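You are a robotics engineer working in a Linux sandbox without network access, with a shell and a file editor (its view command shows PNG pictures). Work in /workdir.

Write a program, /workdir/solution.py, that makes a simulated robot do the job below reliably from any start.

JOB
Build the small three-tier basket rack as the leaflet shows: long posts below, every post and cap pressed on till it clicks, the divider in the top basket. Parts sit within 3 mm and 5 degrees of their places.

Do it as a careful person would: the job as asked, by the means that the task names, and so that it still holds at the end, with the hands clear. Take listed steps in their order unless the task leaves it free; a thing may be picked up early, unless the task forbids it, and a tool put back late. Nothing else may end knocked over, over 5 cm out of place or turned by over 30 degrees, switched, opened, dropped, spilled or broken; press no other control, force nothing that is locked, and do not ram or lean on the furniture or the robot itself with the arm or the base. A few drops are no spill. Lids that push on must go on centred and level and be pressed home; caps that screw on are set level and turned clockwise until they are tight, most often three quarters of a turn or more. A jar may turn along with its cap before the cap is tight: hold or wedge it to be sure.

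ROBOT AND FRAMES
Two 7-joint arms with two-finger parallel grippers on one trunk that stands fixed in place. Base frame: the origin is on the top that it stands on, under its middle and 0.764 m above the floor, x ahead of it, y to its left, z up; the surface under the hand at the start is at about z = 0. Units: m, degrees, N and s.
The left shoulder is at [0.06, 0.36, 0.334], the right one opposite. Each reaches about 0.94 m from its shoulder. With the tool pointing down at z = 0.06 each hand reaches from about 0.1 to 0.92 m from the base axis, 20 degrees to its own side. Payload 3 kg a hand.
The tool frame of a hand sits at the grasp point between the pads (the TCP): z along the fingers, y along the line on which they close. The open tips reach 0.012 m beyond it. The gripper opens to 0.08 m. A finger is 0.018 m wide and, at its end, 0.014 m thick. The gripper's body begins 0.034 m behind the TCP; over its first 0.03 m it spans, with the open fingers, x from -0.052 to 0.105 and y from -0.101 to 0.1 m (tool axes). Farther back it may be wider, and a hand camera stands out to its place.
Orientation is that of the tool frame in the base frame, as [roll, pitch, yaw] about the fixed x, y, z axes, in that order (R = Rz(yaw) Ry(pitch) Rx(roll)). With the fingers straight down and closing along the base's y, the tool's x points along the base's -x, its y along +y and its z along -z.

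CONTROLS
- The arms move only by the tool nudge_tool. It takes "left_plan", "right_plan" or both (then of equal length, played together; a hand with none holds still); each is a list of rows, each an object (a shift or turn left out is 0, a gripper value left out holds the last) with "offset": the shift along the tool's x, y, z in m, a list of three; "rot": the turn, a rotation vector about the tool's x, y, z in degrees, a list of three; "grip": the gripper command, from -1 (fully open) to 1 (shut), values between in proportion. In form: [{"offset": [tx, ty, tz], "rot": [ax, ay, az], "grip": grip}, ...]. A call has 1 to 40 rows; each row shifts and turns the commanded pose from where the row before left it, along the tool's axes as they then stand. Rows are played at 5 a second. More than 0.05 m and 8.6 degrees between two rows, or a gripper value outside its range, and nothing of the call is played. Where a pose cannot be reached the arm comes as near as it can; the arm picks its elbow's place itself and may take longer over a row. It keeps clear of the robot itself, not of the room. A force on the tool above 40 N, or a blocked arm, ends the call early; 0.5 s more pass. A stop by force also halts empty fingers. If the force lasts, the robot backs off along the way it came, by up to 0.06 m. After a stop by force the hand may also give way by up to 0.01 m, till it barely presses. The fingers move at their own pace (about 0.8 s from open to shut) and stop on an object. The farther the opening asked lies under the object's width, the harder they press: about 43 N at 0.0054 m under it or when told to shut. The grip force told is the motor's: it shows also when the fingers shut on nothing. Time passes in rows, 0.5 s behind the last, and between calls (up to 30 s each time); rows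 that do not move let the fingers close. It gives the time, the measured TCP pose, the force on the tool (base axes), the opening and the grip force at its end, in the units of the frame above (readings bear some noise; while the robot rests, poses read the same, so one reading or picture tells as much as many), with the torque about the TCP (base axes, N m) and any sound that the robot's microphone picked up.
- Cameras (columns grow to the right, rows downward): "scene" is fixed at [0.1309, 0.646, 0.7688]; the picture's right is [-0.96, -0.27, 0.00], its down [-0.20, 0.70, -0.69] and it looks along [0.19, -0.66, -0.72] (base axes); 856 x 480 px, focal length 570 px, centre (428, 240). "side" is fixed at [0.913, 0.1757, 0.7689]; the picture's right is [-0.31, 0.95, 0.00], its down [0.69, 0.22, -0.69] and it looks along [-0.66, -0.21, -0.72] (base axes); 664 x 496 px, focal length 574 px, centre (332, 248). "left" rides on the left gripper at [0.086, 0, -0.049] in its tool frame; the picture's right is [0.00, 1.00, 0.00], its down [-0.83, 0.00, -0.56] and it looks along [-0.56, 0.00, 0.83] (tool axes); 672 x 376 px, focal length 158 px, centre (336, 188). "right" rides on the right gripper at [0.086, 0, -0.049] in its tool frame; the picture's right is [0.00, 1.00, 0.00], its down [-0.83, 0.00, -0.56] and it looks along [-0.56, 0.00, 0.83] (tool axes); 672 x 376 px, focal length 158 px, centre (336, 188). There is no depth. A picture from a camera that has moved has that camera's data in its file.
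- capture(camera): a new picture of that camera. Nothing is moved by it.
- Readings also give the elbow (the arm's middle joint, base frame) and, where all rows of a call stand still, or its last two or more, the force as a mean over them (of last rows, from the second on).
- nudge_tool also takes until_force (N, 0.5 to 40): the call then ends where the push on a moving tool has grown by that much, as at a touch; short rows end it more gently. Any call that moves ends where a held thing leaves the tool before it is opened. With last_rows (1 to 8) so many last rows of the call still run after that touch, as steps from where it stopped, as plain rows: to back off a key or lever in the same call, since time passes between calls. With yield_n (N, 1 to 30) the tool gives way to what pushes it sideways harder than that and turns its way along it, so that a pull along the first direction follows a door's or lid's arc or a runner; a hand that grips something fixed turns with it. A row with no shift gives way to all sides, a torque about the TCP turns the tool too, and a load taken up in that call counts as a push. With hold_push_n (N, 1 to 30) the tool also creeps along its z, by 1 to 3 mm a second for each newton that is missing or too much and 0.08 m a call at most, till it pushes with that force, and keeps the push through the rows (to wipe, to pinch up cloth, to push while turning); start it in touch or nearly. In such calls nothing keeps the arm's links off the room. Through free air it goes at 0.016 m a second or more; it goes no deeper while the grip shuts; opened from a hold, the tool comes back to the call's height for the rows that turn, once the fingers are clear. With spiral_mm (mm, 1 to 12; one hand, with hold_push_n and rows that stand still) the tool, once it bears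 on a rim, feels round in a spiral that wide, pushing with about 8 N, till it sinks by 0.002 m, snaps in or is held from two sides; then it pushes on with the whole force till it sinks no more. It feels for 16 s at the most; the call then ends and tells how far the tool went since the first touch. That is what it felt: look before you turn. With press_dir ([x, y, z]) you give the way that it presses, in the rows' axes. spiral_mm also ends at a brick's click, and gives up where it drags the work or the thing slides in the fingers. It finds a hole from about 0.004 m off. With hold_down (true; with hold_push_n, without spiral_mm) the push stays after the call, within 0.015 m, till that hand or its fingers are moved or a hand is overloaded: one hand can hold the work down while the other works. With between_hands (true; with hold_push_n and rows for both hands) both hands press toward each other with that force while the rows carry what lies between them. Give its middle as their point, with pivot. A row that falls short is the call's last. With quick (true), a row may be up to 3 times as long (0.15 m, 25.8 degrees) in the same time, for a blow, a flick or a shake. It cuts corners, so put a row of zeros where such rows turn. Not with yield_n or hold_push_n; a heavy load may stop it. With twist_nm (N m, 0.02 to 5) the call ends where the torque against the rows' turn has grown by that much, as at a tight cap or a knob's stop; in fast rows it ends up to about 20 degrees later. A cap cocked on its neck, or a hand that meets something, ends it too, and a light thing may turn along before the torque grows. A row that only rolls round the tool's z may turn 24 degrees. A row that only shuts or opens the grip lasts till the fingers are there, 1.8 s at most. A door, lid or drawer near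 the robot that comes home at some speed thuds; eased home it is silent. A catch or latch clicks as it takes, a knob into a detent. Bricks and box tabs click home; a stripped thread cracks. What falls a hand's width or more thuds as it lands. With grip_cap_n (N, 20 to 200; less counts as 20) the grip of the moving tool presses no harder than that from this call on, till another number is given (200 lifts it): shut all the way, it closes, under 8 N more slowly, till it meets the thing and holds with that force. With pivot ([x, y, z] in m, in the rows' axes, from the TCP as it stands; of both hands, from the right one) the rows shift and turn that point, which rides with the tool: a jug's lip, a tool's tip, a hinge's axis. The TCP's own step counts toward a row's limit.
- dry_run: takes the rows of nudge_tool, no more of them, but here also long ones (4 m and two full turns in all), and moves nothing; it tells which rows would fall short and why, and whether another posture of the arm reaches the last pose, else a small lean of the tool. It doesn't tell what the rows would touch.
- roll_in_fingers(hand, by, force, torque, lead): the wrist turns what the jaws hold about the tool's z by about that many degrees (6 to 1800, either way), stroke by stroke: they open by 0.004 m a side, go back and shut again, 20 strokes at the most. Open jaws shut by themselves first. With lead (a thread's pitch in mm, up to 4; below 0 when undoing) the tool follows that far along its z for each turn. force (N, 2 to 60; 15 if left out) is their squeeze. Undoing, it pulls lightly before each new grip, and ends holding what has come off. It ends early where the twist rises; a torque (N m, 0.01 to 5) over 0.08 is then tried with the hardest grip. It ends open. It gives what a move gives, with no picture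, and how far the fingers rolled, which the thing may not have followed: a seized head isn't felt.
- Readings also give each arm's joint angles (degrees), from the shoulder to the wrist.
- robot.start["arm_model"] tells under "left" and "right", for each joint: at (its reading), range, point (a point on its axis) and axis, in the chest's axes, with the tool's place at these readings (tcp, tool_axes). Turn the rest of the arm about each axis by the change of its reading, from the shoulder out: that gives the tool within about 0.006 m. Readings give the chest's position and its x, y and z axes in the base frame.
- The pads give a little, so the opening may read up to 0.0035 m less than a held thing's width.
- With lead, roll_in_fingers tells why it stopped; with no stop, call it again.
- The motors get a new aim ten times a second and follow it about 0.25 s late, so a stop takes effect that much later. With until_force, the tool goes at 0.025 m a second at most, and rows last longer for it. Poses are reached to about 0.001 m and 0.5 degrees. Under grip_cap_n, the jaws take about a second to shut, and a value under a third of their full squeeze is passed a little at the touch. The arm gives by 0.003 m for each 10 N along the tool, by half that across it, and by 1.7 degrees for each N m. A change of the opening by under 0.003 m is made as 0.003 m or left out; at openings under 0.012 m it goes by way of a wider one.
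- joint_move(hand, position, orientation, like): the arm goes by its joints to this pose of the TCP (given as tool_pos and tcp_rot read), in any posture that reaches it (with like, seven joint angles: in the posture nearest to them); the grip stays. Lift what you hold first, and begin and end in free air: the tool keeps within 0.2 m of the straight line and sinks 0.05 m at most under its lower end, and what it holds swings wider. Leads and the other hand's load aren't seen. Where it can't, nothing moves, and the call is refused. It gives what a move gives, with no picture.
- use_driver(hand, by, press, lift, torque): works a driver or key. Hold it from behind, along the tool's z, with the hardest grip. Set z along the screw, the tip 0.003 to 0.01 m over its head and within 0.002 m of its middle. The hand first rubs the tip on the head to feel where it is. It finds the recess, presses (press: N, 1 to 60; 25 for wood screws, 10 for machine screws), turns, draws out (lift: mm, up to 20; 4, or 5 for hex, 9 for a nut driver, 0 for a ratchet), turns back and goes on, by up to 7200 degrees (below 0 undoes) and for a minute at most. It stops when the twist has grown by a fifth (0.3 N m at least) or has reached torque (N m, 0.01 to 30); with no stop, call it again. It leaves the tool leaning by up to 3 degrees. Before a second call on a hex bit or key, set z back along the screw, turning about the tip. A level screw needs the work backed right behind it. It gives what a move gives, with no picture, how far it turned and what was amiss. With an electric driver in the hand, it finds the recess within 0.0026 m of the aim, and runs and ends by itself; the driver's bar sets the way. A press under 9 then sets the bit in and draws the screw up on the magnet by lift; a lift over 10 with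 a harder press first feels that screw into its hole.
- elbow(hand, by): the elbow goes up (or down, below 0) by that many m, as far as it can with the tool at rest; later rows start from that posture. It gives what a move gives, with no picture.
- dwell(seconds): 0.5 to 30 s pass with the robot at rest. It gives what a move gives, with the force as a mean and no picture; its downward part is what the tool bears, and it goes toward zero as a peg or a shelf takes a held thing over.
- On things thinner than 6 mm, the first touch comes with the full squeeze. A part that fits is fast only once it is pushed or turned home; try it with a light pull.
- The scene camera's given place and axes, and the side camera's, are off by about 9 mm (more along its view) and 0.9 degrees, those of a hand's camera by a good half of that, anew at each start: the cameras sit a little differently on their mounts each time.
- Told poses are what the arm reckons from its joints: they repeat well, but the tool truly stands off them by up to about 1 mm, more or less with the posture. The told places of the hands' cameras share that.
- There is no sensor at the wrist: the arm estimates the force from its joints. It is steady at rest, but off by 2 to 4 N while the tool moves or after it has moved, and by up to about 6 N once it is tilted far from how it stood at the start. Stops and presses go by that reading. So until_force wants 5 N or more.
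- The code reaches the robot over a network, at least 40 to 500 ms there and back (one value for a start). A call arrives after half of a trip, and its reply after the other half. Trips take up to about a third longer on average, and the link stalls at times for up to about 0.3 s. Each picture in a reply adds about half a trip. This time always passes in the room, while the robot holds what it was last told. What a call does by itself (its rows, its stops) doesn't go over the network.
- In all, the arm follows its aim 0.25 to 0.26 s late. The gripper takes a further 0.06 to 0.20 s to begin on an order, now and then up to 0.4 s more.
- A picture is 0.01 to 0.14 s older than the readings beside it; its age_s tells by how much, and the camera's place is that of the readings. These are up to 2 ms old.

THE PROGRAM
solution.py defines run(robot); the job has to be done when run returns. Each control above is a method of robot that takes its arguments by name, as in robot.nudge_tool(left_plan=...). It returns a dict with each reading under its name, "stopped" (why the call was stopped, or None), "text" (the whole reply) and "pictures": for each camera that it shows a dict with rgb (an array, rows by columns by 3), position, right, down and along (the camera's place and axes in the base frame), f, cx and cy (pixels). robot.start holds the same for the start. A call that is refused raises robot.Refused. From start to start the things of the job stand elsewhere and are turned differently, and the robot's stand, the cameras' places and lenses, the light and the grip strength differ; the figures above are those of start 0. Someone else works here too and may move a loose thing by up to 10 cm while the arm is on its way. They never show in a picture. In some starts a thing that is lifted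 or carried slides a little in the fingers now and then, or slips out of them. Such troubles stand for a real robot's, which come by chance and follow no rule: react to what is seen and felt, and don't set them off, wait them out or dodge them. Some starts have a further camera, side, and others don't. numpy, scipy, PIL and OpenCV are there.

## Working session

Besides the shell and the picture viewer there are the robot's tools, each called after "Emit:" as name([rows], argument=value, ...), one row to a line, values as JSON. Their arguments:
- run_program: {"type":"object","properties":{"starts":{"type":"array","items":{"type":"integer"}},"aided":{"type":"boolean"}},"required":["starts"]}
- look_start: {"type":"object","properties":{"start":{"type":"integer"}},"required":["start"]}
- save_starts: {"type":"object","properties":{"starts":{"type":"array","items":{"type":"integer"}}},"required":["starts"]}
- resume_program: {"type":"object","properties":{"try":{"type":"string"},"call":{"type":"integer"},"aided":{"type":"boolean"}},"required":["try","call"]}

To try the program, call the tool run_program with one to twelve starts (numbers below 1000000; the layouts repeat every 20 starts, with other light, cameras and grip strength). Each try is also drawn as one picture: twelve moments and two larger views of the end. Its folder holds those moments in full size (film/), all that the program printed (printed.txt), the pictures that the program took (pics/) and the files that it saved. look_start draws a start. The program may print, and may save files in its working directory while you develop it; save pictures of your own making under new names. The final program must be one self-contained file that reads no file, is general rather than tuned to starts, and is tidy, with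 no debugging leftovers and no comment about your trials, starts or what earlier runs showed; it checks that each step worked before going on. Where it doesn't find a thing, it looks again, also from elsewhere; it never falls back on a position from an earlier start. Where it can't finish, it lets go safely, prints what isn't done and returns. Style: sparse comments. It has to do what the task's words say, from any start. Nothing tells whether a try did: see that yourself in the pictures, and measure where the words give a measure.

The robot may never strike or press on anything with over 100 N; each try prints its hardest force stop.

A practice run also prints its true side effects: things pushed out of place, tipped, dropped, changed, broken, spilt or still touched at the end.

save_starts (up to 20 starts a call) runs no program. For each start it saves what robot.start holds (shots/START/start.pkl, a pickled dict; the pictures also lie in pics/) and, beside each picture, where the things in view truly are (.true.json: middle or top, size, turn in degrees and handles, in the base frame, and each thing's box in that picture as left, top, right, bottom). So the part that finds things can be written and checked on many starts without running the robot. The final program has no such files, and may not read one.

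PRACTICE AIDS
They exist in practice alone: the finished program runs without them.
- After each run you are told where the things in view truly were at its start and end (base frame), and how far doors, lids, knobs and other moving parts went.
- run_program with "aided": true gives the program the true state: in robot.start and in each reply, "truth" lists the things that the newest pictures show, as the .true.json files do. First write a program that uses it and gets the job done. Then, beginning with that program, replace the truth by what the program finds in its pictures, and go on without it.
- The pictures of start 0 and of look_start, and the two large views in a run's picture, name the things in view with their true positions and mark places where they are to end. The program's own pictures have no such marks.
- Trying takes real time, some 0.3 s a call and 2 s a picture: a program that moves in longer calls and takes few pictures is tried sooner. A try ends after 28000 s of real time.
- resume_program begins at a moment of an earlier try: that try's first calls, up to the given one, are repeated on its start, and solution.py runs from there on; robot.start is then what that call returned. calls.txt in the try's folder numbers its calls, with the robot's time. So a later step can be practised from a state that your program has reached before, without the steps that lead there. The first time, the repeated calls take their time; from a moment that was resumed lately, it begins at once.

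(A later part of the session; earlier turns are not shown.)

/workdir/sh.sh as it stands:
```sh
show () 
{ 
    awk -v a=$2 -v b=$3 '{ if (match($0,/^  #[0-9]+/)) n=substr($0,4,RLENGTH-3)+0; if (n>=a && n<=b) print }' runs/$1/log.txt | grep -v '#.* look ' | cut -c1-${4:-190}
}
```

```bash
cd /workdir; python3 lg.py 024 | sed 's/upd missing \[\]//g; s/adopt long post apart [^]]*\]//g' | grep -v -e Traceback -e Error | cut -c1-330
```

```text
== 024_start60
 
#97 take long post R c1.7  INJECT long post *thud 
#109 TROUBLE in mount: right arm: the held thing left the tool     lies [('long post', [348, -24, 72], 1)] 
#120 take long post L c0.0 put_down s[-4.6, -1.3, 1.5, 1.1, -3.0, 0.0] 
#149 take long post L c2.5 s  INJECT long post 
#168 TROUBLE in mount: the left hand met something s[-1.0, -0.5, 13.3, 0.5, -0.3, 0.0] s[8.8, -0.4, -13.2, 0.2, 5.8, 0.0] s put_down s 
#207 take long post L c2.5  INJECT long post 
#219 TROUBLE in mount: left arm: the held thing left the tool s[2.5, -0.3, 11.4, 0.1, 1.4, -0.0] s[3.1, -0.1, -15.9, 0.3, 2.8, 0.0] s[2.8, 0.1, 15.6, -0.4, 1.1, 0.0]  lies [('long post', [368, -69, 224], 5)] s[1.4, -0.0, -2.3, 0.1, 1.0, -0.0] s[7.5, 0.8, 1.8, -0.4, 5.0, 0.0] 
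#244 TROUBLE in mount: the rack is no longer where it was s[-11.5, 0.3, -14.8, -0.1, -6.7, 0.0] s[14.3, -0.8, -0.8, 0.5, 11.4, -0.1] s[1.9, -0.0, -2.6, -0.2, 2.1, 0.1]  lies [('long post', [368, -68, 244], 18)] put_down s[-17.2, -0.9, 19.2, 0.7, -15.0, -0.1] 
#283 take long post L c2.4 s  INJECT long post 
#302 TROUBLE in mount: the left hand met something s[9.7, -0.3, -1.5, 0.4, 6.8, -0.0] 
end ['  #311 t478 l9']
== 024_start61
 
#97 take long post R c1.8  INJECT long post 
#108 TROUBLE in mount: right arm: the held thing left the tool    
#118 take long post R c2.3 s  INJECT long post 
#132 TROUBLE in mount: right arm: the held thing left the tool s[5.2, -0.3, -1.3, 0.2, 3.4, -0.0] s[0.5, 0.3, 1.9, -0.4, 0.4, 0.0] s[2.1, -0.1, 0.1, 0.2, 1.4, -0.0]  lies [('long post', [314, 33, 235], 5)] s[-5.9, -0.3, 0.1, -0.0, -4.3, 0.0] s[3.6, -0.6, -2.8, 0.5, 2.7, -0.0] 
#145 TROUBLE in mount: the rack is no longer where it was s[1.1, 0.6, 1.8, -0.3, 0.8, 0.0] s s[1.8, -0.2, 16.4, 0.4, 0.2, -0.0] put_down s[-5.3, 0.1, -6.3, -0.3, -2.9, 0.0] 
#187 take long post R c3.1  INJECT long post 
#197 TROUBLE in mount: right arm: the held thing left the tool     lies [('long post', [305, 61, 61], 0)] 
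#206 take long post R c2.2 s[-1.0, 0.3, 2.0, -0.3, 1.0, -0.1] s  INJECT long post 
#224 TROUBLE in mount: the right hand met something s[-4.5, 0.4, 13.4, 0.2, -0.3, 0.1] s[7.9, -0.2, -9.6, -0.4, 2.9, -0.1] s[-7.9, -0.4, 9.4, 0.4, -3.2, 0.1]  lies [('long post', [354, -143, 223], 20)] put_down s 
#270 take long post R c2.6 s s s ok 
#296 take long post R c3.0 s s s ok 
#323 take long post R c4.5 
end ['  #323 t478 r6']
== 024_start62
 
#96 take long post R c1.8 s  INJECT long post 
#114 TROUBLE in mount: the right hand met something s[1.3, 1.1, 14.3, -0.8, 0.4, -0.0] s s[9.5, -0.4, -15.4, 0.4, 7.3, -0.0]  lies [('long post', [357, -67, 238], 8)] s[-9.7, 0.3, 15.4, -0.4, -7.4, 0.0] 
#135 TROUBLE in mount: the long post has swung in the fingers s s s put_down s[8.9, -0.3, -15.4, -0.2, 6.8, -0.0] 
#175 take long post R c2.2 s s  INJECT long post ok 
#198 take long post R c3.2 s s  INJECT long post 
#219 TROUBLE in mount: the right hand met something s[-0.4, 0.0, 13.8, -0.2, -1.0, 0.0] s[6.9, -0.6, -10.1, 0.2, 4.9, -0.0] s[2.1, 0.3, -4.2, -0.7, 1.9, 0.0]  lies [('long post', [364, 105, 236], 6)] s[-8.9, 0.1, 14.5, 0.7, -7.0, -0.0] 
#235 TROUBLE in mount: the long post has swung in the fingers s s[9.9, -0.6, -15.2, 0.1, 7.3, -0.0] s[-9.7, 0.4, 15.2, 0.1, -7.4, -0.0] put_down s 
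#276 take long post R c3.0 s s  INJECT long post 
#292 TROUBLE in mount: the right hand met something s[0.3, 0.5, 19.2, -0.4, -0.5, 0.0] s s s s s ok 
#319 take long post R c3.2 
end ['  #327 t480 r1']
== 024_start63
 
#99 take long post R c1.7  INJECT long post 
#111 TROUBLE in mount: right arm: the held thing left the tool   lies [('cap', [429, -62, 20], 0), ('long post', [446, -86, 18], 90)] 
#124 take long post R c12.3 s  gripped 14.4 as [-53.6  -0.1   9.7  10.2  90.4   9.6] s[4.7, 0.1, 9.7, 0.0, 8.6, 0.2] 
#140 TROUBLE in mount: the rack is no longer where it was s[-1.1, 0.4, -4.2, -0.0, -2.6, -0.2] s[-0.4, -0.6, -6.5, 0.0, -7.7, 0.3] s[-0.2, 0.2, 9.0, -0.0, 8.9, -0.1] upd missing ['basket', 'long post', 'long post', 'short post']  lies [('long post', [368, -74, 249], 82), ('divider', [464, -30, 36], 0), ('cap', [482, 18, 20], 0),
#163 TROUBLE in put_down: the hand met something on its way down s[1.1, -0.1, -7.6, 0.0, -7.2, 0.1] s s upd missing ['short post']  lies [('long post', [395, 261, 250], 91), ('divider', [464, -28, 36], 0), ('cap', [481, 18, 20], 0), ('cap', [463, -57, 20], 0), ('cap', [295, -181, 18], 90), ('basket', [432, -198, 32], 0), ('short
#208 TROUBLE in mount: the right arm falls short s s[-4.0, -0.4, 0.0, 0.0, -0.8, -0.0] s[4.3, 0.5, 9.0, -0.0, 9.8, -0.1] upd missing ['short post']  lies [('long post', [370, 120, 249], 80), ('divider', [464, -29, 36], 0), ('cap', [481, 18, 20], 0), ('cap', [463, -52, 20], 0), ('cap', [295, -180, 18], 90), ('basket', [432, -198,
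end ['  #263 t478 r2']
== 024_start64
 
#99 take long post R c1.7  INJECT long post 
#112 TROUBLE in mount: right arm: the held thing left the tool   lies [('long post', [416, -182, 22], 90)] 
#125 take long post L c2.8 s[-0.5, -0.1, -1.7, 0.0, 2.4, -0.2]  gripped 14.4 as [ 27.1  -0.1  17.4  44.5 -94.8 -36.3] 
#143 hand_over  s[-4.5, -0.1, -1.4, -0.1, -0.8, 0.4] s[2.1, 0.0, 4.9, 0.1, 1.4, -0.0] s ok 
#191 take long post R c2.1 s  INJECT long post 
#204 TROUBLE in mount: right arm: the held thing left the tool s[3.0, 0.5, -0.2, -0.2, 2.3, 0.0] s[-0.5, -0.6, 2.1, 0.1, -0.4, -0.0] s[2.8, 0.1, -2.1, 0.2, 2.0, -0.0] s[-0.5, 0.1, 2.1, -0.4, -0.4, 0.0] s[2.6, 0.1, -0.7, -0.1, 1.9, -0.0] 
#217 TROUBLE in mount: the rack is no longer where it was s[-3.5, 0.5, -2.0, -0.0, -2.5, 0.0] s[-1.1, -0.6, 2.0, 0.2, -0.9, -0.0] s[16.0, -0.5, -2.2, 0.5, 12.5, -0.1]  lies [('long post', [368, 109, 236], 14)] put_down s[-17.4, 1.2, -3.8, -0.6, -13.3, 0.1] [#240 stopped in row 4 (right hand): the force on the tool passed its lim
#244 TROUBLE in put_down: the long post does not rest where it was left   lies [('long post', [272, 238, 18], 90)] 
#263 roll long post [272.3 238.3  18.1] right cost 2.2 yaw 135 pi 
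end ['  #263 t472 r2']
== 024_start65
 
#98 take long post R c1.7  INJECT long post 
#111 TROUBLE in mount: right arm: the held thing left the tool s[5.3, -0.0, -0.7, 0.6, 3.8, -0.0] s[-1.9, -0.0, 1.8, -0.5, -1.4, 0.0] s[2.5, -0.1, -0.1, 0.1, 1.9, -0.0] s[12.8, -0.0, -1.3, 0.2, 9.6, -0.0] 
#130 TROUBLE in mount: the rack is no longer where it was s[0.2, -0.0, -1.7, 0.3, 0.5, -0.1] s[-12.3, 0.4, 2.3, -0.8, -9.7, 0.1] s put_down s 
#178 take long post R c2.3  INJECT long post 
#192 TROUBLE in mount: right arm: the held thing left the tool s[4.8, -0.1, -1.4, 0.5, 3.4, -0.0] s[1.1, 0.1, 1.8, -0.8, 0.9, 0.0] s s[-0.8, -0.2, -5.9, 0.5, -0.4, -0.0] 
#209 TROUBLE in mount: the rack is no longer where it was s[1.5, 0.1, 5.2, -0.7, 0.9, 0.0] s[-2.7, -0.3, -4.8, 0.3, -1.7, -0.0] s[4.4, 0.7, 5.0, -1.4, 3.2, 0.0]   lies [('long post', [374, 103, 236], 6), ('divider', [462, -32, 49], 10)] put_down s[-3.8, -0.6, -0.5, 1.1, -2.9, -0.0] upd missing ['divider'] 
end ['  #272 t478 r9']
== 024_start66
 
#96 take long post R c1.7  INJECT long post *thud 
#109 TROUBLE in mount: right arm: the held thing left the tool     lies [('long post', [347, -16, 66], 0)] 
#121 take long post L c0.0 put_down s 
#149 take long post L c2.4  INJECT long post 
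#163 TROUBLE in mount: left arm: the held thing left the tool s[3.0, -0.0, -2.2, -0.3, 2.2, 0.0] s[2.1, 0.0, -4.4, 0.1, 1.7, -0.0] s[1.8, -0.3, 6.2, 0.5, 1.3, -0.0]  lies [('long post', [367, -68, 238], 5)] put_down s[-3.9, -0.7, 9.7, 0.2, -3.2, -0.0] 
#199 take long post L c2.5  INJECT long post 
#210 TROUBLE in mount: left arm: the held thing left the tool s[2.7, -0.4, -0.6, -0.0, 2.0, 0.0] s[0.6, 0.2, -4.7, -0.2, 0.6, 0.0] s[6.7, -0.1, 14.9, 0.2, 4.2, -0.0]  lies [('long post', [368, -69, 228], 7)] s[-4.0, 0.0, -8.5, -0.1, -2.4, 0.0] s[-0.2, 0.1, -4.8, 0.2, 0.2, -0.0] s[-0.0, 0.2, 4.2, -0.2, -0.3, 0.0] 
#230 TROUBLE in mount: the rack is no longer where it was s[-2.8, -0.1, -1.4, -0.0, -2.1, 0.0] s[2.5, 0.1, -4.1, -0.1, 2.2, 0.0] s[6.3, 0.1, 16.4, -0.0, 3.3, -0.0]  lies [('long post', [369, -68, 226], 8)] put_down s[-8.2, -0.4, 2.4, 0.3, -5.3, -0.0] 
#270 take long post L c2.3  INJECT long post *thud 
#284 TROUBLE in mount: left arm: the held thing left the tool   lies [('basket', [395, -197, 32], 0), ('long post', [430, -218, 21], 90)] 
#302 roll long post [ 429.6 -218.1   20.7] left cost 0.8 yaw 180  
end ['  #302 t467 l2']
== 024_start67
 
#97 take long post R c1.8  INJECT long post 
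#109 TROUBLE in mount: right arm: the held thing left the tool   lies [('long post', [272, 99, 17], 90)] 
#119 shift footed basket [306.3 -61.9  43.6] left cost 0.0 yaw -8  lies [('long post', [272, 100, 17], 90)] 
#151 roll long post [272.3  99.7  17.3] right cost 0.9 yaw 90 pit   lies [('long post', [287, 102, 18], 90)] 
#178 take long post R c1.6 s  gripped 14.4 as [  9.5  -0.1   5.8  -3.2 -90.3   3.3] 
#187 hand_over  s s[-1.0, -0.1, 1.6, -0.1, -1.0, 0.0] s ok 
#226 take long post R c3.4  INJECT long post *thud [#246 stopped in row 10 (right hand): the held thing left the tool; the commanded pose is now th] 
#247 TROUBLE in mount: right arm: the held thing left the tool   lies [('long post', [238, 59, 60], 0)] 
#260 take long post R c2.2  INJECT long post *thud 
end ['  #273 t479 r9']
== 024_start68
 
#102 take long post R c1.7 s  INJECT long post 
#119 TROUBLE in mount: the right hand met something s[0.4, 0.9, 13.7, -0.7, -0.1, 0.0] s s[8.9, 0.3, -14.7, -0.2, 6.9, -0.0]  lies [('long post', [367, -66, 237], 7)] s 
#141 TROUBLE in mount: the right hand met something s[-8.0, -0.4, 15.0, 0.2, -5.8, 0.0] s s[8.6, 0.2, -14.6, 0.1, 6.8, -0.0]  lies [('long post', [366, -64, 237], 8)] put_down s 
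#187 take long post R c2.2  INJECT long post *thud 
#201 TROUBLE in mount: right arm: the held thing left the tool   lies [('long post', [287, 327, 60], 0)] 
#215 take long post R c3.2  INJECT long post *thud 
#234 TROUBLE in mount: right arm: the held thing left the tool 
end ['  #245 t479 rj']
== 024_start69
 
#96 take long post R c1.7  INJECT long post 
#110 TROUBLE in mount: right arm: the held thing left the tool s[4.5, 0.3, -0.7, -0.2, 3.1, -0.0] s[4.7, -0.1, 10.1, 0.1, 2.7, -0.0] s[-3.4, -0.2, -8.3, 0.2, -1.7, -0.0] s[12.0, 0.6, 9.5, -0.4, 7.5, 0.1] 
#130 TROUBLE in mount: the long post has swung in the fingers s[-13.2, -0.1, -12.0, 0.1, -8.2, -0.0] s[1.1, -0.2, 1.9, 0.1, 0.8, -0.0] s put_down s[-0.4, 0.4, 10.8, -0.2, -0.8, 0.0] 
#177 take long post R c2.3  INJECT long post 
#193 TROUBLE in mount: right arm: the held thing left the tool s[6.6, 0.4, 12.0, -0.2, 4.1, 0.0] s s s s[0.1, -0.4, -11.8, 0.6, 0.7, -0.0] s[-1.9, 0.1, -5.1, -0.1, -1.2, -0.0] 
#229 TROUBLE in mount: the right hand met something s[4.2, 0.2, 18.3, -0.4, 1.8, 0.0] s s  lies [('long post', [380, 98, 226], 6)] put_down s 
#269 take long post R c2.6 s  INJECT long post 
#285 TROUBLE in mount: the right hand met something 
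end ['  #287 t478 r2']
```

```bash
cd /workdir && . ./sh.sh; show 024_start63 122 142 200; ls runs/024_start63/film; show 024_start64 236 242 200
```

```text
  #122 t196 r9 [364.9 -66.3 179.2] F[ 0.6 -0.8 -0.1] w80.0  [  42   -6    2  151    0   34 -106] 
  #123 t197 rjoint_move [364.9 -66.3 179.2] F[ 0.6 -1.4  0.1] w80.0  [  34   -6   10  151    2   34 -107] 
  #124 t199 r9 [365.7 -66.3 180.2] F[-0.2  0.1 -0.4] w80.0  [  38   -6    6  151    1   34 -167] 
update 
  rack [310.2  20.4  59.8] 90.0 lean 0.4 share 0.85 views 3
find 
  parts [('basket', [411, 267, 32], 0), ('basket', [410, -225, 32], 0), ('divider', [450, -40, 36], 0), ('short post', [260, -144, 51], 0), ('short post', [260, -195, 51], 0), ('long post', [260, 235,
  note lies [('cap', [429, -62, 20], 0), ('long post', [446, -86, 18], 90)]
  truth cap est [428.9 -61.6  20.3] axis [-0.  0.  1.] true [428. -62.  20.] {'yaw': 138.0, 'tilt': 0}
  truth long post est [446.3 -85.7  17.5] axis [ 0.95 -0.31 -0.  ] true [446. -86.  17.] {'yaw': -108.0, 'tilt': 90}
  planned in 2 s
take long post [446.3 -85.7  17.5] right cost 12.3 yaw 122 pitch -0 lean 90 open 48
  #126 t209 r13 [449.3 -86.4 136.6] F[-0.9 -1.3 -0.7] w48.1  [ 33   8   2 142   0  30 -86] 
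  #127 t210 r4 [448.8 -86.3  51.3] F[ 0.6  0.3 -1.6] w48.1   
  truth est [445.1 -85.8  17.6] axis [ 0.95 -0.31 -0.  ] true [446. -86.  17.] {'yaw': -108.0, 'tilt': 90}
  #129 t212 r1 [448.1 -86.7  42.9] F[-1.5 -0.3 -1.2] w48.1   
  #130 t214 r5 [447.8 -86.6  26.8] F[ 0.3 -1.7 -0.5] w48.1 u9  
  #131 t215 r1 [447.8 -86.8  26.7] F[ 0.2 -1.5 -1.2] w14.4   
  #132 t216 r3 [447.1 -86.8  56.8] F[ 1.3 -0.4 -0.8] w14.4   
  sight hold change [ 0.1 -0.1  0.5  0.   1.3 -0.3]
  note gripped 14.4 as [-53.6  -0.1   9.7  10.2  90.4   9.6]
mount 
  #134 t218 r5 [447.9 -86.1 178.6] F[ 1.8 -0.7 -0.2] w14.4   
  #135 t222 r12 [423.2 -82.6 178.9] F[-1.1 -1.  -0.6] w14.4  [ 36  12   5 126 -12  69 -15] 
  #136 t225 r12 [400.5 -79.5 178.5] F[-0.8 -1.1 -1.7] w14.4  [ 32  24  -3 112  22  95  17] 
  #137 t227 r10 [380.  -76.4 178.5] F[ 1.6 -1.  -2.3] w14.4  [ 22  20  -5 131  60  92  24] 
  #138 t229 r6 [369.1 -74.8 178.4] F[ 2.4  0.7 -0.8] w14.4   
  #139 t231 rjoint_move [368.6 -74.8 178.2] F[ 2.1 -0.7 -2.6] w14.4  [ 45  20 -31 147  90  99  16] 
  #140 t232 r3 [368.7 -75.4 141.1] F[ 1.8  0.6 -1.4] w14.4   
  sight hold change [4.7 0.1 9.7 0.  8.6 0.2]
  rack [310.3  20.7  60.2] 87.8 lean 0.0 share 0.09 views 1
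TROUBLE in mount: the rack is no longer where it was
back_off 
  #142 t234 r4 [368.  -74.9 181.4] F[ 1.6 -1.  -2.2] w14.4   
survey 
00_0s.png
01_23s.png
02_40s.png
03_68s.png
04_94s.png
05_120s.png
06_142s.png
07_193s.png
08_249s.png
09_336s.png
10_394s.png
11_481s.png
  #236 t430 r4 [340.5 279.7 109.3] F[ 1.  -0.8 -0.3] w8.8   
  sight hold change [-17.4   1.2  -3.8  -0.6 -13.3   0.1]
  #238 t432 r3 [340.7 283.1 108.1] F[-0.1 -1.1 13.8] w8.8   
  #239 t433 r1 [342.1 281.  106.7] F[ 0.7 -3.9 26.8] w8.8   
  #240 t434 r5 [343.1 281.1 104. ] F[ 1.4 -0.3  1.3] w9.6 u9  stops so far: 1, the hardest at 41 N | stopped in row 4 (right hand): the force on the tool passed its limit at 41 N (the readings are fro
  #241 t436 r11 [343.1 281.2 104. ] F[ 0.6 -0.2 -0.1] w9.6 u6  stops so far: 1, the hardest at 41 N | stopped in row 3 (right hand): the force on the tool changed by as much as was asked; the commande
let_go 
  #242 t437 r1 [343.2 281.2 104.1] F[ 0.4 -0.3 -0.4] w9.2   stops so far: 1, the hardest at 41 N
```

View /workdir/runs/024_start63/film.png

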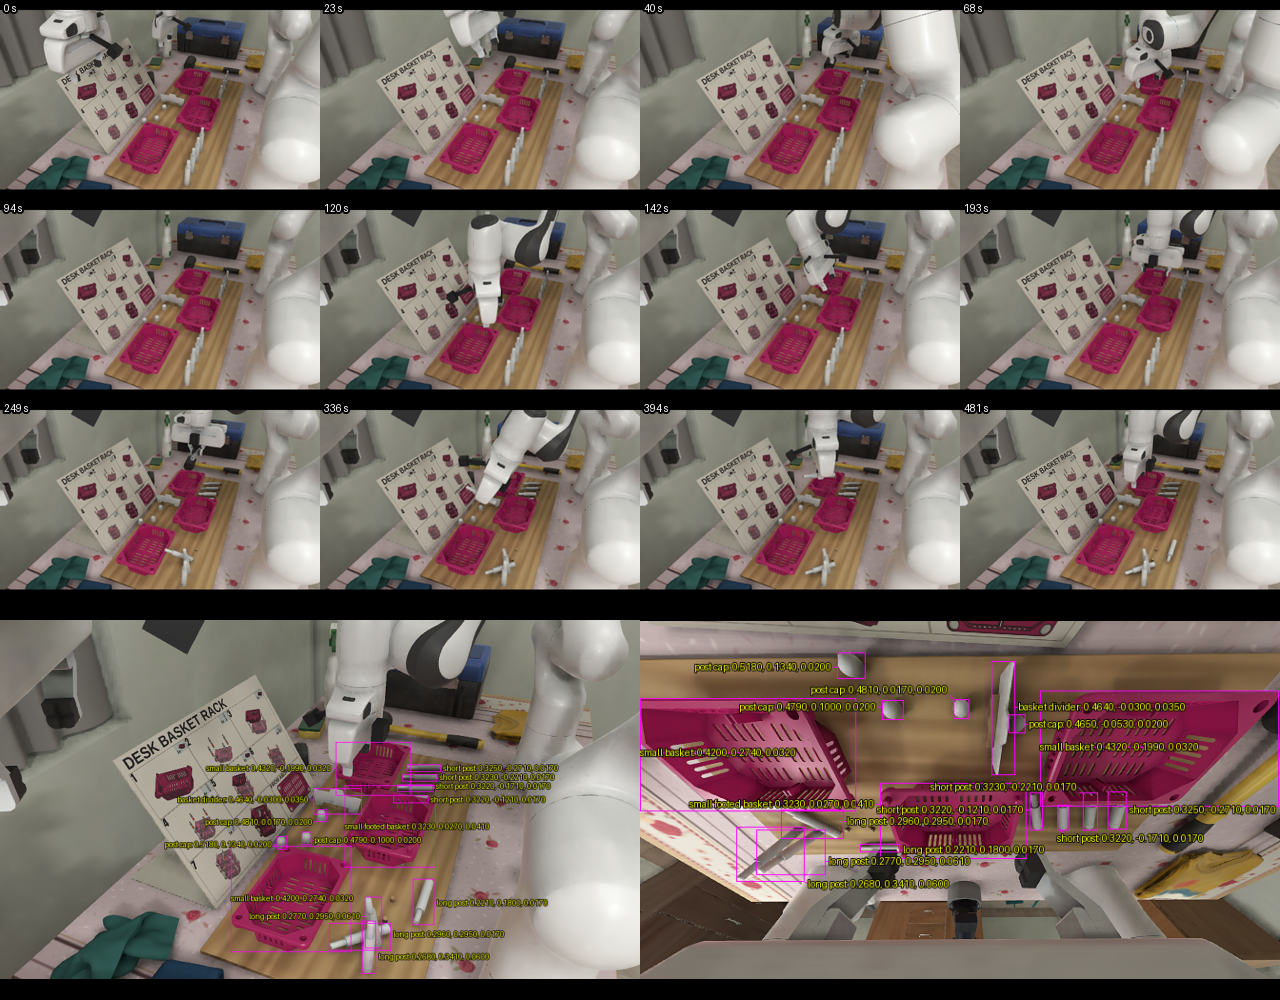

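```bash
cd /workdir && ls && wc -l src/*.py && cat src/a_model.py src/d_arm.py
```

```text
__pycache__
a1.py
a2.py
a3.py
a4.py
a5.py
base.py
c1.py
cfg.py
chk.py
dev.py
e1.py
e2.py
e3.py
e4.py
ed.py
exp.py
fa.py
fb.py
geo.py
inj.py
inj2.py
k0.npy
lg.py
mk.sh
mont.py
p1.py
p2.py
p3.py
p_edit1.py
p_edit2.py
p_edit3.py
p_edit4.py
p_edit5.py
pics
q1.py
q2.py
q3.py
q4.py
res.py
runs
sh.sh
sh_.py
shots
sl.py
snaps.py
snaps2.py
solution.py
src
src_bak_ctx5
src_bak_ctx6
src_bak_ctx7
src_bak_ctx8
start0
state.txt
summ.py
sv.py
t1.py
t2.py
t3.py
t4.py
t4b.py
t5.py
t6.py
t7.py
t8.py
tail.py
u1.py
u10.py
u11.py
u12.py
u13.py
u14.py
u15.py
u16.py
u2.py
u3.py
u4.py
u5.py
u6.py
u7.py
u8.py
u9.py
v
w1.py
w2.py
w3.py
wr.py
x0.npy
x1.py
x2.py
x3.py
x4.py
x5.py
x6.py
x7.py
x8.py
y1.py
y2.py
y3.py
y4.py
y5.py
y6.py
y7.py
z1.py
z2.py
z2a.txt
z2b.txt
z3.py
z4.py
z5.py
z6.py
z7.py
z8.py
   217 src/a_model.py
   239 src/b_vision.py
   281 src/c_find.py
   225 src/d_arm.py
   507 src/e_plan.py
   601 src/f_job.py
  2070 total
"""Builds the three-tier basket rack: posts, baskets, caps and divider, guided by the hand cameras."""
from collections import Counter, namedtuple
from itertools import product

import cv2
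import numpy as np
from scipy import ndimage, optimize
from scipy.spatial import ConvexHull, cKDTree
from scipy.spatial.transform import Rotation

# Sizes of the parts (m). A basket's origin is the middle of its rim's top, x along its length;
# the others have theirs in the middle of their foot.
BOARD_Z = 0.009
RIM = (0.100, 0.068)
MOUTH = (0.0914, 0.0595, 0.0324)
CORNERS = [(x, y) for x in (-0.087, 0.087) for y in (-0.055, 0.055)]
BASKET_HEIGHT, FOOTED_HEIGHT, BOSS, FLOOR = 0.046, 0.051, 0.012, 0.0025
WALL_SLOPE = 11.0
PEG, SPIGOT, PEG_RADIUS, CHAMFER = 0.012, 0.024, 0.0048, 0.0015
LENGTH = {'long post': 0.102, 'short post': 0.082, 'cap': 0.022, 'divider': 0.052}
RADIUS = {'long post': 0.008, 'short post': 0.008, 'cap': 0.0095}
ROUND = tuple(RADIUS)
KIT = {'footed basket': 1, 'basket': 2, 'long post': 4, 'short post': 4, 'cap': 4, 'divider': 1}
UP = np.array([0.0, 0.0, 1.0])


class Trouble(Exception):
    """A step did not work out; the job looks again and goes on from what it finds."""


def turn(axis, degrees):
    return Rotation.from_euler(axis, degrees, degrees=True).as_matrix()


def pose(position=(0, 0, 0), rotation=np.eye(3)):
    T = np.eye(4)
    T[:3, :3], T[:3, 3] = rotation, position
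    return T


def inverse(T):
    return np.linalg.inv(T)


def apply(T, points):
    return np.asarray(points) @ T[:3, :3].T + T[:3, 3]


def shifted(T, by):
    return pose(T[:3, 3] + by, T[:3, :3])


def raised(T, by):
    return shifted(T, UP * by)


def difference(A, B):
    """Shift and rotation vector (rad) that take B to A."""
    return np.r_[A[:3, 3] - B[:3, 3], Rotation.from_matrix(A[:3, :3] @ B[:3, :3].T).as_rotvec()]


def displaced(T, step):
    return pose(T[:3, 3] + step[:3], Rotation.from_rotvec(step[3:]).as_matrix() @ T[:3, :3])


def lean(T):
    return np.degrees(np.arccos(np.clip(T[2, 2], -1, 1)))


def heading(T):
    return np.degrees(np.arctan2(T[1, 0], T[0, 0]))


def unit(v):
    return v / (np.linalg.norm(v, axis=-1, keepdims=True) + 1e-12)


def pointing(yaw, pitch=0.0, roll=0.0):
    """Tool axes: fingers down, then leant about the closing line (pitch) and across it (roll)."""
    return turn('z', yaw) @ turn('y', pitch) @ turn('x', roll) @ np.diag([-1.0, 1.0, -1.0])


def upright(tool, up=UP):
    """A frame at the tool with z along up and y along the closing line."""
    x = unit(np.cross(tool[:3, 1], up))
    return pose(tool[:3, 3], np.array([x, np.cross(up, x), up]).T)


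class Solid:
    """A convex piece: its faces, and points along its edges with the two faces that meet there."""

    def __init__(self, vertices, spacing=0.002):
        vertices = np.asarray(vertices, float)
        hull = ConvexHull(vertices)
        self.vertices = vertices[hull.vertices]
        self.faces = hull.equations[np.unique(hull.equations.round(5), axis=0, return_index=True)[1]]
        self.centre = (vertices.min(0) + vertices.max(0)) / 2
        self.radius = np.linalg.norm(vertices - self.centre, axis=1).max()
        rows = []
        for i, (corners, others) in enumerate(zip(hull.simplices, hull.neighbors)):
            for k, j in enumerate(others):
                first, second = hull.equations[i, :3], hull.equations[j, :3]
                if j > i and first @ second < 0.9999:
                    a, b = vertices[np.delete(corners, k)]
                    rows += [np.r_[p, step, first, second] for p, step in along(a, b, spacing)]
        self.edges = np.array(rows).reshape(-1, 4, 3)

    def entry(self, eye, rays):
        """How far along each ray it is entered (in ray lengths); inf for a miss."""
        out = np.full(len(rays), np.inf)
        near = np.linalg.norm(np.cross(unit(rays), self.centre - eye), axis=1) < self.radius
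        if near.any():
            rate = rays[near] @ self.faces[:, :3].T
            t = -(self.faces[:, :3] @ eye + self.faces[:, 3]) / np.where(abs(rate) < 1e-12, 1e-12, rate)
            enter, leave = np.where(rate < 0, t, 0).max(1), np.where(rate >= 0, t, np.inf).min(1)
            out[near] = np.where(enter < leave, enter, np.inf)
        return out


def along(a, b, spacing):
    n = int(np.ceil(np.linalg.norm(b - a) / spacing))
    return [(a + (b - a) * (i + 0.5) / n, (b - a) / n) for i in range(n)]


def lathe(profile, x=0.0, y=0.0, sides=32):
    angles = np.arange(sides) * 2 * np.pi / sides
    return [(x + r * np.cos(a), y + r * np.sin(a), z) for r, z in profile for a in angles]


def octagon(a, b, cut, z):
    half = [(a, b - cut), (a - cut, b), (cut - a, b), (-a, b - cut)]
    return [(s * x, s * y, z) for s in (1, -1) for x, y in half]


def box(low, high):
    return [(x, y, z) for x in (low[0], high[0]) for y in (low[1], high[1]) for z in (low[2], high[2])]


def pin(z, top, x=0.0, y=0.0):
    return Solid(lathe([(PEG_RADIUS, z), (PEG_RADIUS, top - 0.0015), (PEG_RADIUS - 0.0012, top)], x, y))


class Shape:
    def __init__(self, kind):
        self.pink = 'basket' in kind
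        self.creases = np.zeros((0, 3, 3))
        if self.pink:
            rim = [(0.0101, 0.0), (0.0126, -0.002), (0.0126, -0.0072)]
            self.solids = [Solid([p for c in CORNERS for p in lathe(rim, *c)], 0.003),
                           Solid(octagon(0.0945, 0.0622, 0.0338, -0.002)
                                 + octagon(0.0857, 0.0537, 0.027, -0.0454), 0.004)]
            if kind == 'footed basket':
                self.solids += [pin(0, PEG, *c) for c in CORNERS]
            mouth = np.array(octagon(*MOUTH, 0.0))
            self.creases = np.array([(*e, UP) for a, b in zip(mouth, np.roll(mouth, -1, 0))
                                     for e in along(a, b, 0.003)[1:-1]])
            self.height = FOOTED_HEIGHT if kind == 'footed basket' else BASKET_HEIGHT
        elif kind == 'cap':
            dome = [(RADIUS[kind] * np.cos(a), 0.0140 + 0.008 * np.sin(a)) for a in np.radians([0, 20, 40, 60, 80])]
            self.solids = [Solid(lathe([(RADIUS[kind], 0)] + dome, sides=24))]
        elif kind == 'divider':
            self.solids = [Solid([(s * x, y, z) for x, z in outline for s in (-1, 1) for y in (-0.0015, 0.0015)])
                           for outline in ([(0.049, 0), (0.056, 0.040)], [(0.017, 0.040), (0.013, LENGTH[kind])])]
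        else:
            shoulder = LENGTH[kind] - SPIGOT
            self.solids = [Solid(lathe([(RADIUS[kind], 0), (RADIUS[kind], shoulder)])), pin(shoulder, LENGTH[kind])]
        self.vertices = np.vstack([s.vertices for s in self.solids])
        skin = np.vstack([s.edges[:, 0] for s in self.solids] + [self.creases[:, 0], self.vertices])
        self.skin = skin[np.unique((skin / 0.004).round(), axis=0, return_index=True)[1]]


SHAPES = {kind: Shape(kind) for kind in KIT}


class Part:
    def __init__(self, kind, T):
        self.kind, self.shape, self.T = kind, SHAPES[kind], T
        self.clicked, self.presses, self.cleared_at, self.sightings = False, 0, None, []

    @property
    def middle(self):
        return apply(self.T, (self.shape.vertices.min(0) + self.shape.vertices.max(0)) / 2)

    @property
    def fallen(self):
        return self.kind in ROUND and lean(self.T) > 25

    @property
    def hulls(self):
        return [apply(self.T, solid.vertices) for solid in self.shape.solids]

    @property
    def span(self):
        z = apply(self.T, self.shape.vertices)[:, 2]
        return z.min(), z.max()

    def covers(self, points):
        """Whether the points lie over or under this basket."""
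        return self.shape.pink & (abs(apply(inverse(self.T), points)[..., :2]) < RIM).all(-1)

    def contains(self, point):
        return self.shape.pink and self.shape.solids[1].entry(apply(inverse(self.T), point), UP[None])[0] == 0


HAND = [((-0.020, -0.101, -0.060), (0.020, 0.101, -0.034)), ((-0.033, -0.104, -0.130), (0.033, 0.104, -0.058)),
        ((-0.053, -0.018, -0.086), (-0.025, 0.018, -0.043)), ((0.064, -0.022, -0.105), (0.114, 0.022, -0.046)),
        ((0.025, -0.008, -0.102), (0.070, 0.008, -0.068)), ((-0.045, -0.090, -0.160), (0.045, 0.045, -0.100))]
HAND_CORNERS = np.vstack([box(*b) for b in HAND])
TIPS = np.array(box((-0.0095, 0, -0.007), (0.0095, 0, 0.012)))


def finger_boxes(opening):
    h = opening / 2
    one = [((-0.0095, h, -0.007), (0.0095, h + 0.0145, 0.012)), ((-0.010, h + 0.009, -0.015), (0.010, h + 0.021, -0.007)),
           ((-0.013, h + 0.011, -0.036), (0.013, h + 0.027, -0.015))]
    return one + [((a[0], -b[1], a[2]), (b[0], -a[1], b[2])) for a, b in one]


class Arm:
    def __init__(self, link, name):
        self.link, self.name = link, name
        self.side = 1 if name == 'left' else -1
        self.camera = Camera()
        start = link.reply
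        model = start['arm_model'][name]
        chest = pose(start['chest position'], np.array(start['chest axes']).T)
        self.zero, self.range = np.array(model['at']), np.array(model['range'])
        # The robot stops short of a straight elbow.
        self.range[3, 0] = 24
        self.points, self.axes = apply(chest, model['point']), unit(np.array(model['axis']) @ chest[:3, :3].T)
        self.tip = chest @ pose(model['tcp'], np.array(model['tool_axes']).T)
        self.bias = np.zeros(3)
        self.aim = self.T

    def reading(self, key):
        return self.link.reply[f'{self.name}_{key}']

    @property
    def T(self):
        return pose(self.bias + self.reading('tool_pos'), turn('xyz', self.reading('tcp_rot')))

    @property
    def joints(self):
        return np.array(self.reading('joint angles'))

    @property
    def opening(self):
        return self.reading('gripper_width')

    @property
    def push(self):
        return self.reading('ft_force')[2]

    def forward(self, q):
        """Joint points, joint axes and tool poses for many postures at once."""
        R, p = np.tile(np.eye(3), (len(q), 1, 1)), np.zeros((len(q), 3))
        points, axes = [], []
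        for point, axis, angle in zip(self.points, self.axes, np.radians(q - self.zero).T):
            points.append(R @ point + p)
            axes.append(R @ axis)
            R = R @ Rotation.from_rotvec(angle[:, None] * axis).as_matrix()
            p = points[-1] - R @ point
        return np.stack(points, 1), np.stack(axes, 1), R @ self.tip[:3, 3] + p, R @ self.tip[:3, :3]

    def solve(self, poses, seed=None):
        """Elbow-up postures for many tool poses, the joints' points and axes, and the room (degrees) to the stops."""
        poses = np.asarray(poses)
        q = np.tile([0.0, -10.0, 0.0, 135.0, 0.0, 55.0, 0.0], (len(poses), 1))
        outward = poses[:, :3, 3] - 0.2 * poses[:, :3, 2] - self.points[0]
        bearing = np.degrees(np.arctan2(outward[:, 1], outward[:, 0]))
        q[:, 0], q[:, 2] = -self.side * 0.75 * bearing, -self.side * 0.25 * bearing
        yaw = np.degrees(np.arctan2(-poses[:, 0, 1], poses[:, 1, 1]))
        middle = self.range[6].mean()
        q[:, 6] = (self.side * (yaw - bearing) - middle + 180) % 360 - 180 + middle
        if seed is not None:
            q[:] = seed
        for _ in range(12):
            points, axes, p, R = self.forward(q)
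            error = np.c_[poses[:, :3, 3] - p,
                          0.3 * Rotation.from_matrix(poses[:, :3, :3] @ R.transpose(0, 2, 1)).as_rotvec()]
            J = np.concatenate([np.cross(axes, p[:, None] - points), 0.3 * axes], 2)
            step = J @ np.linalg.solve(J.transpose(0, 2, 1) @ J + 1e-4 * np.eye(6), error[..., None])
            q += np.clip(np.degrees(step[..., 0]), -20, 20)
        room = np.minimum(q - self.range[:, 0], self.range[:, 1] - q).min(1)
        return q, points, axes, np.where(np.linalg.norm(error, axis=1) < 0.002, room, -90.0)

    def balls(self, joints, axes):
        """The middles of balls that cover the wrist and the forearm, whose end juts out to the inner side."""
        wrist, back, inward = joints[:, 4], joints[:, 3] - joints[:, 4], -self.side * axes[:, 5]
        heel = joints[:, 6] + axes[:, 6] * ((wrist - joints[:, 6]) * axes[:, 6]).sum(1, keepdims=True)
        forearm = [(0, 0), (0, 0.04), (0, 0.08), (0.18, 0.065), (0.18, 0.02), (0.36, 0.035), (0.55, 0), (0.75, 0), (1, 0)]
        return np.stack([wrist + back * s + inward * d for s, d in forearm]
                        + [(wrist + heel) / 2, heel, (heel + joints[:, 6]) / 2, joints[:, 6]], 1)

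    def skin(self, T):
        """Points on the hand, the wrist and the forearm, with the tool at T."""
        ball = np.array(lathe([(0.06 * np.cos(a), 0.06 * np.sin(a)) for a in np.linspace(-1.3, 1.3, 7)], sides=14))
        hand = np.vstack([Solid(box(*b), 0.01).edges[:, 0] for b in HAND + finger_boxes(self.opening)])
        return np.vstack([apply(T, hand)] + [ball + middle for middle in self.balls(*self.solve([T])[1:3])[0]])

    def between(self, A, B):
        """Tool poses from A to B, turning about the vertical the way that the wrist allows."""
        twist = Rotation.from_matrix(B[:3, :3] @ A[:3, :3].T).as_quat()
        yaw = (np.degrees(2 * np.arctan2(twist[2], twist[3])) + 180) % 360 - 180
        if abs(yaw) > 20:
            q = self.solve([A, B])[0]
            wanted = self.side * (q[1] - q[0]) @ np.array([-1, 0, -1, 0, 0, 0, 1])
            yaw += 360 * round((wanted - yaw) / 360)
        rest = Rotation.from_matrix(turn('z', -yaw) @ B[:3, :3] @ A[:3, :3].T).as_rotvec()
        shift = B[:3, 3] - A[:3, 3]
        n = int(max(np.linalg.norm(shift) / 0.035, (abs(yaw) + np.degrees(np.linalg.norm(rest))) / 8)) + 1
        return [pose(A[:3, 3] + shift * s, turn('z', yaw * s) @ Rotation.from_rotvec(rest * s).as_matrix() @ A[:3, :3])
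                for s in np.arange(1, n + 1) / n]

    def rows(self, poses):
        rows = []
        for A, B in zip([self.aim] + poses, poses):
            step = inverse(A) @ B
            rows.append({'offset': step[:3, 3].tolist(),
                         'rot': Rotation.from_matrix(step[:3, :3]).as_rotvec(degrees=True).tolist()})
        return rows

    def play(self, poses, opening=None, **options):
        """Runs through the poses; False where the arm was stopped."""
        start = self.aim
        for i in range(0, len(poses), 40):
            rows = self.rows(poses[i:i + 40])
            if opening is not None:
                rows[0]['grip'] = float(np.clip(1 - opening / 0.04, -1, 1))
            reply = self.link.call('nudge_tool', **{f'{self.name}_plan': rows}, **options)
            self.aim = poses[i:i + 40][-1]
            if 'leant on' in reply['text'] and poses[-1][2, 3] <= start[2, 3]:
                self.aim = self.T
                raise Trouble(f'the {self.name} arm touched something')
            if reply['stopped']:
                self.aim = self.T
                return False
        return True

    def line(self, goal, step=0.035, **options):
        error = difference(goal, self.aim)
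        n = int(max(np.linalg.norm(error[:3]) / step, np.degrees(np.linalg.norm(error[3:])) / 8)) + 1
        return self.play([displaced(self.aim, error * s) for s in np.arange(1, n + 1) / n], **options)

    def move(self, goal, **options):
        """Moves straight through free air, and goes back if it cannot get there."""
        start = self.T
        for _ in range(2):
            if not self.play(self.between(self.aim, goal) + [goal], **options):
                raise Trouble(f'{self.name} arm: {self.link.reply["stopped"]}')
            error = difference(goal, self.T)
            miss = max(np.linalg.norm(error[:3]), 0.15 * np.linalg.norm(error[3:]))
            if miss > 0.003:
                self.aim = self.T
            if miss < 0.003 or miss < 0.015 and self.line(goal):
                return
            self.take_posture(self.solve([self.T])[0][0])
        self.play(self.between(self.aim, start))
        self.aim = self.T
        raise Trouble(f'the {self.name} arm falls short')

    def cross(self, goal, **options):
        """A long move, in stages; the elbow wanders on the way and is brought back after each."""
        poses = self.between(self.aim, goal)
        changes = abs(np.diff(self.solve([self.aim] + poses)[0][:, :6], axis=0)).max(1)
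        effort = np.cumsum(np.clip(changes / 40, 1 / 14, 0.5))
        for end in np.linspace(0, effort[-1], int(effort[-1]) + 2)[1:]:
            self.move(poses[np.searchsorted(effort, end)], **options)
            self.take_posture(self.solve([self.T])[0][0])

    def take_posture(self, joints):
        """Swings the elbow to where the plans expect it, if the robot finds a way there."""
        if abs(joints - self.joints).max() > 8:
            try:
                reply = self.link.call('joint_move', hand=self.name, position=list(self.reading('tool_pos')),
                                       orientation=list(self.reading('tcp_rot')), like=list(map(float, joints)))
            except self.link.robot.Refused:
                return
            self.aim = self.T
            if reply['stopped']:
                raise Trouble(f'{self.name} arm: {reply["stopped"]}')

    def settle(self, goal, within):
        """Steers to the goal, making up for the joints' friction."""
        free = self.push
        for gain in (1.0, 1.0, 0.8, 0.6, 0.8, 0.6, 0.8):
            error = difference(goal, self.T)
            if np.linalg.norm(error * (1, 1, 0.4, 0.05, 0.05, 0.05)) < within:
                break
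            if not self.line(displaced(self.aim, error * gain), step=0.015) or self.push > free + 8:
                raise Trouble(f'the {self.name} hand met something')

    def sink(self, depth, force, step=0.004):
        """Goes straight down till it meets that force; False if it does."""
        return self.line(raised(self.aim, -depth), step=step, until_force=force)

    def descend(self, z):
        """Goes straight down to that height; False if something is in the way, felt twice."""
        return self.sink(self.aim[2, 3] - z, 9) or self.sink(self.aim[2, 3] - z, 6, step=0.002)

    def rise(self, height, step=0.012):
        goal = raised(self.aim, height)
        if not any(self.line(goal, step=step) for _ in range(3)):
            raise Trouble(f'the {self.name} hand is caught')

    def ease(self):
        """Takes the push off without leaving the spot."""
        self.line(displaced(self.aim, difference(self.T, self.aim) * 0.9), step=0.02)

    def press(self, most, travel):
        """Pushes straight down, harder and harder, till there is a click; False if none comes."""
        start, clicks = self.T, self.link.clicks
        while self.link.clicks == clicks and self.push < most and self.T[2, 3] > start[2, 3] - travel:
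            # The arm gives sideways under load, which would tip the rack.
            steady = displaced(self.aim, difference(start, self.T) * (1, 1, 0, 1, 1, 1))
            if not self.line(raised(steady, -0.0014 if self.push < most - 8 else -0.0008)):
                break
        return self.link.clicks > clicks

    def grip(self, opening):
        return self.play([self.aim], opening)

    def look(self):
        """Takes a picture, and from then on reckons the tool's place as the camera does."""
        view = View(self.link.robot.capture(camera=self.name)['pictures'][self.name], self.camera, self.opening)
        change = view.tool[:3, 3] - self.T[:3, 3]
        self.bias, self.aim = self.bias + change, shifted(self.aim, change)
        return view


class Link:
    """The robot, its latest readings, and the clicks it has heard."""

    def __init__(self, robot):
        self.robot, self.reply, self.clicks = robot, robot.start, 0

    def call(self, control, **arguments):
        self.reply = getattr(self.robot, control)(**arguments)
        self.clicks += any(line.startswith('heard') and ('snap' in line or 'click' in line)
                           for line in self.reply['text'].splitlines())
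        return self.reply
```

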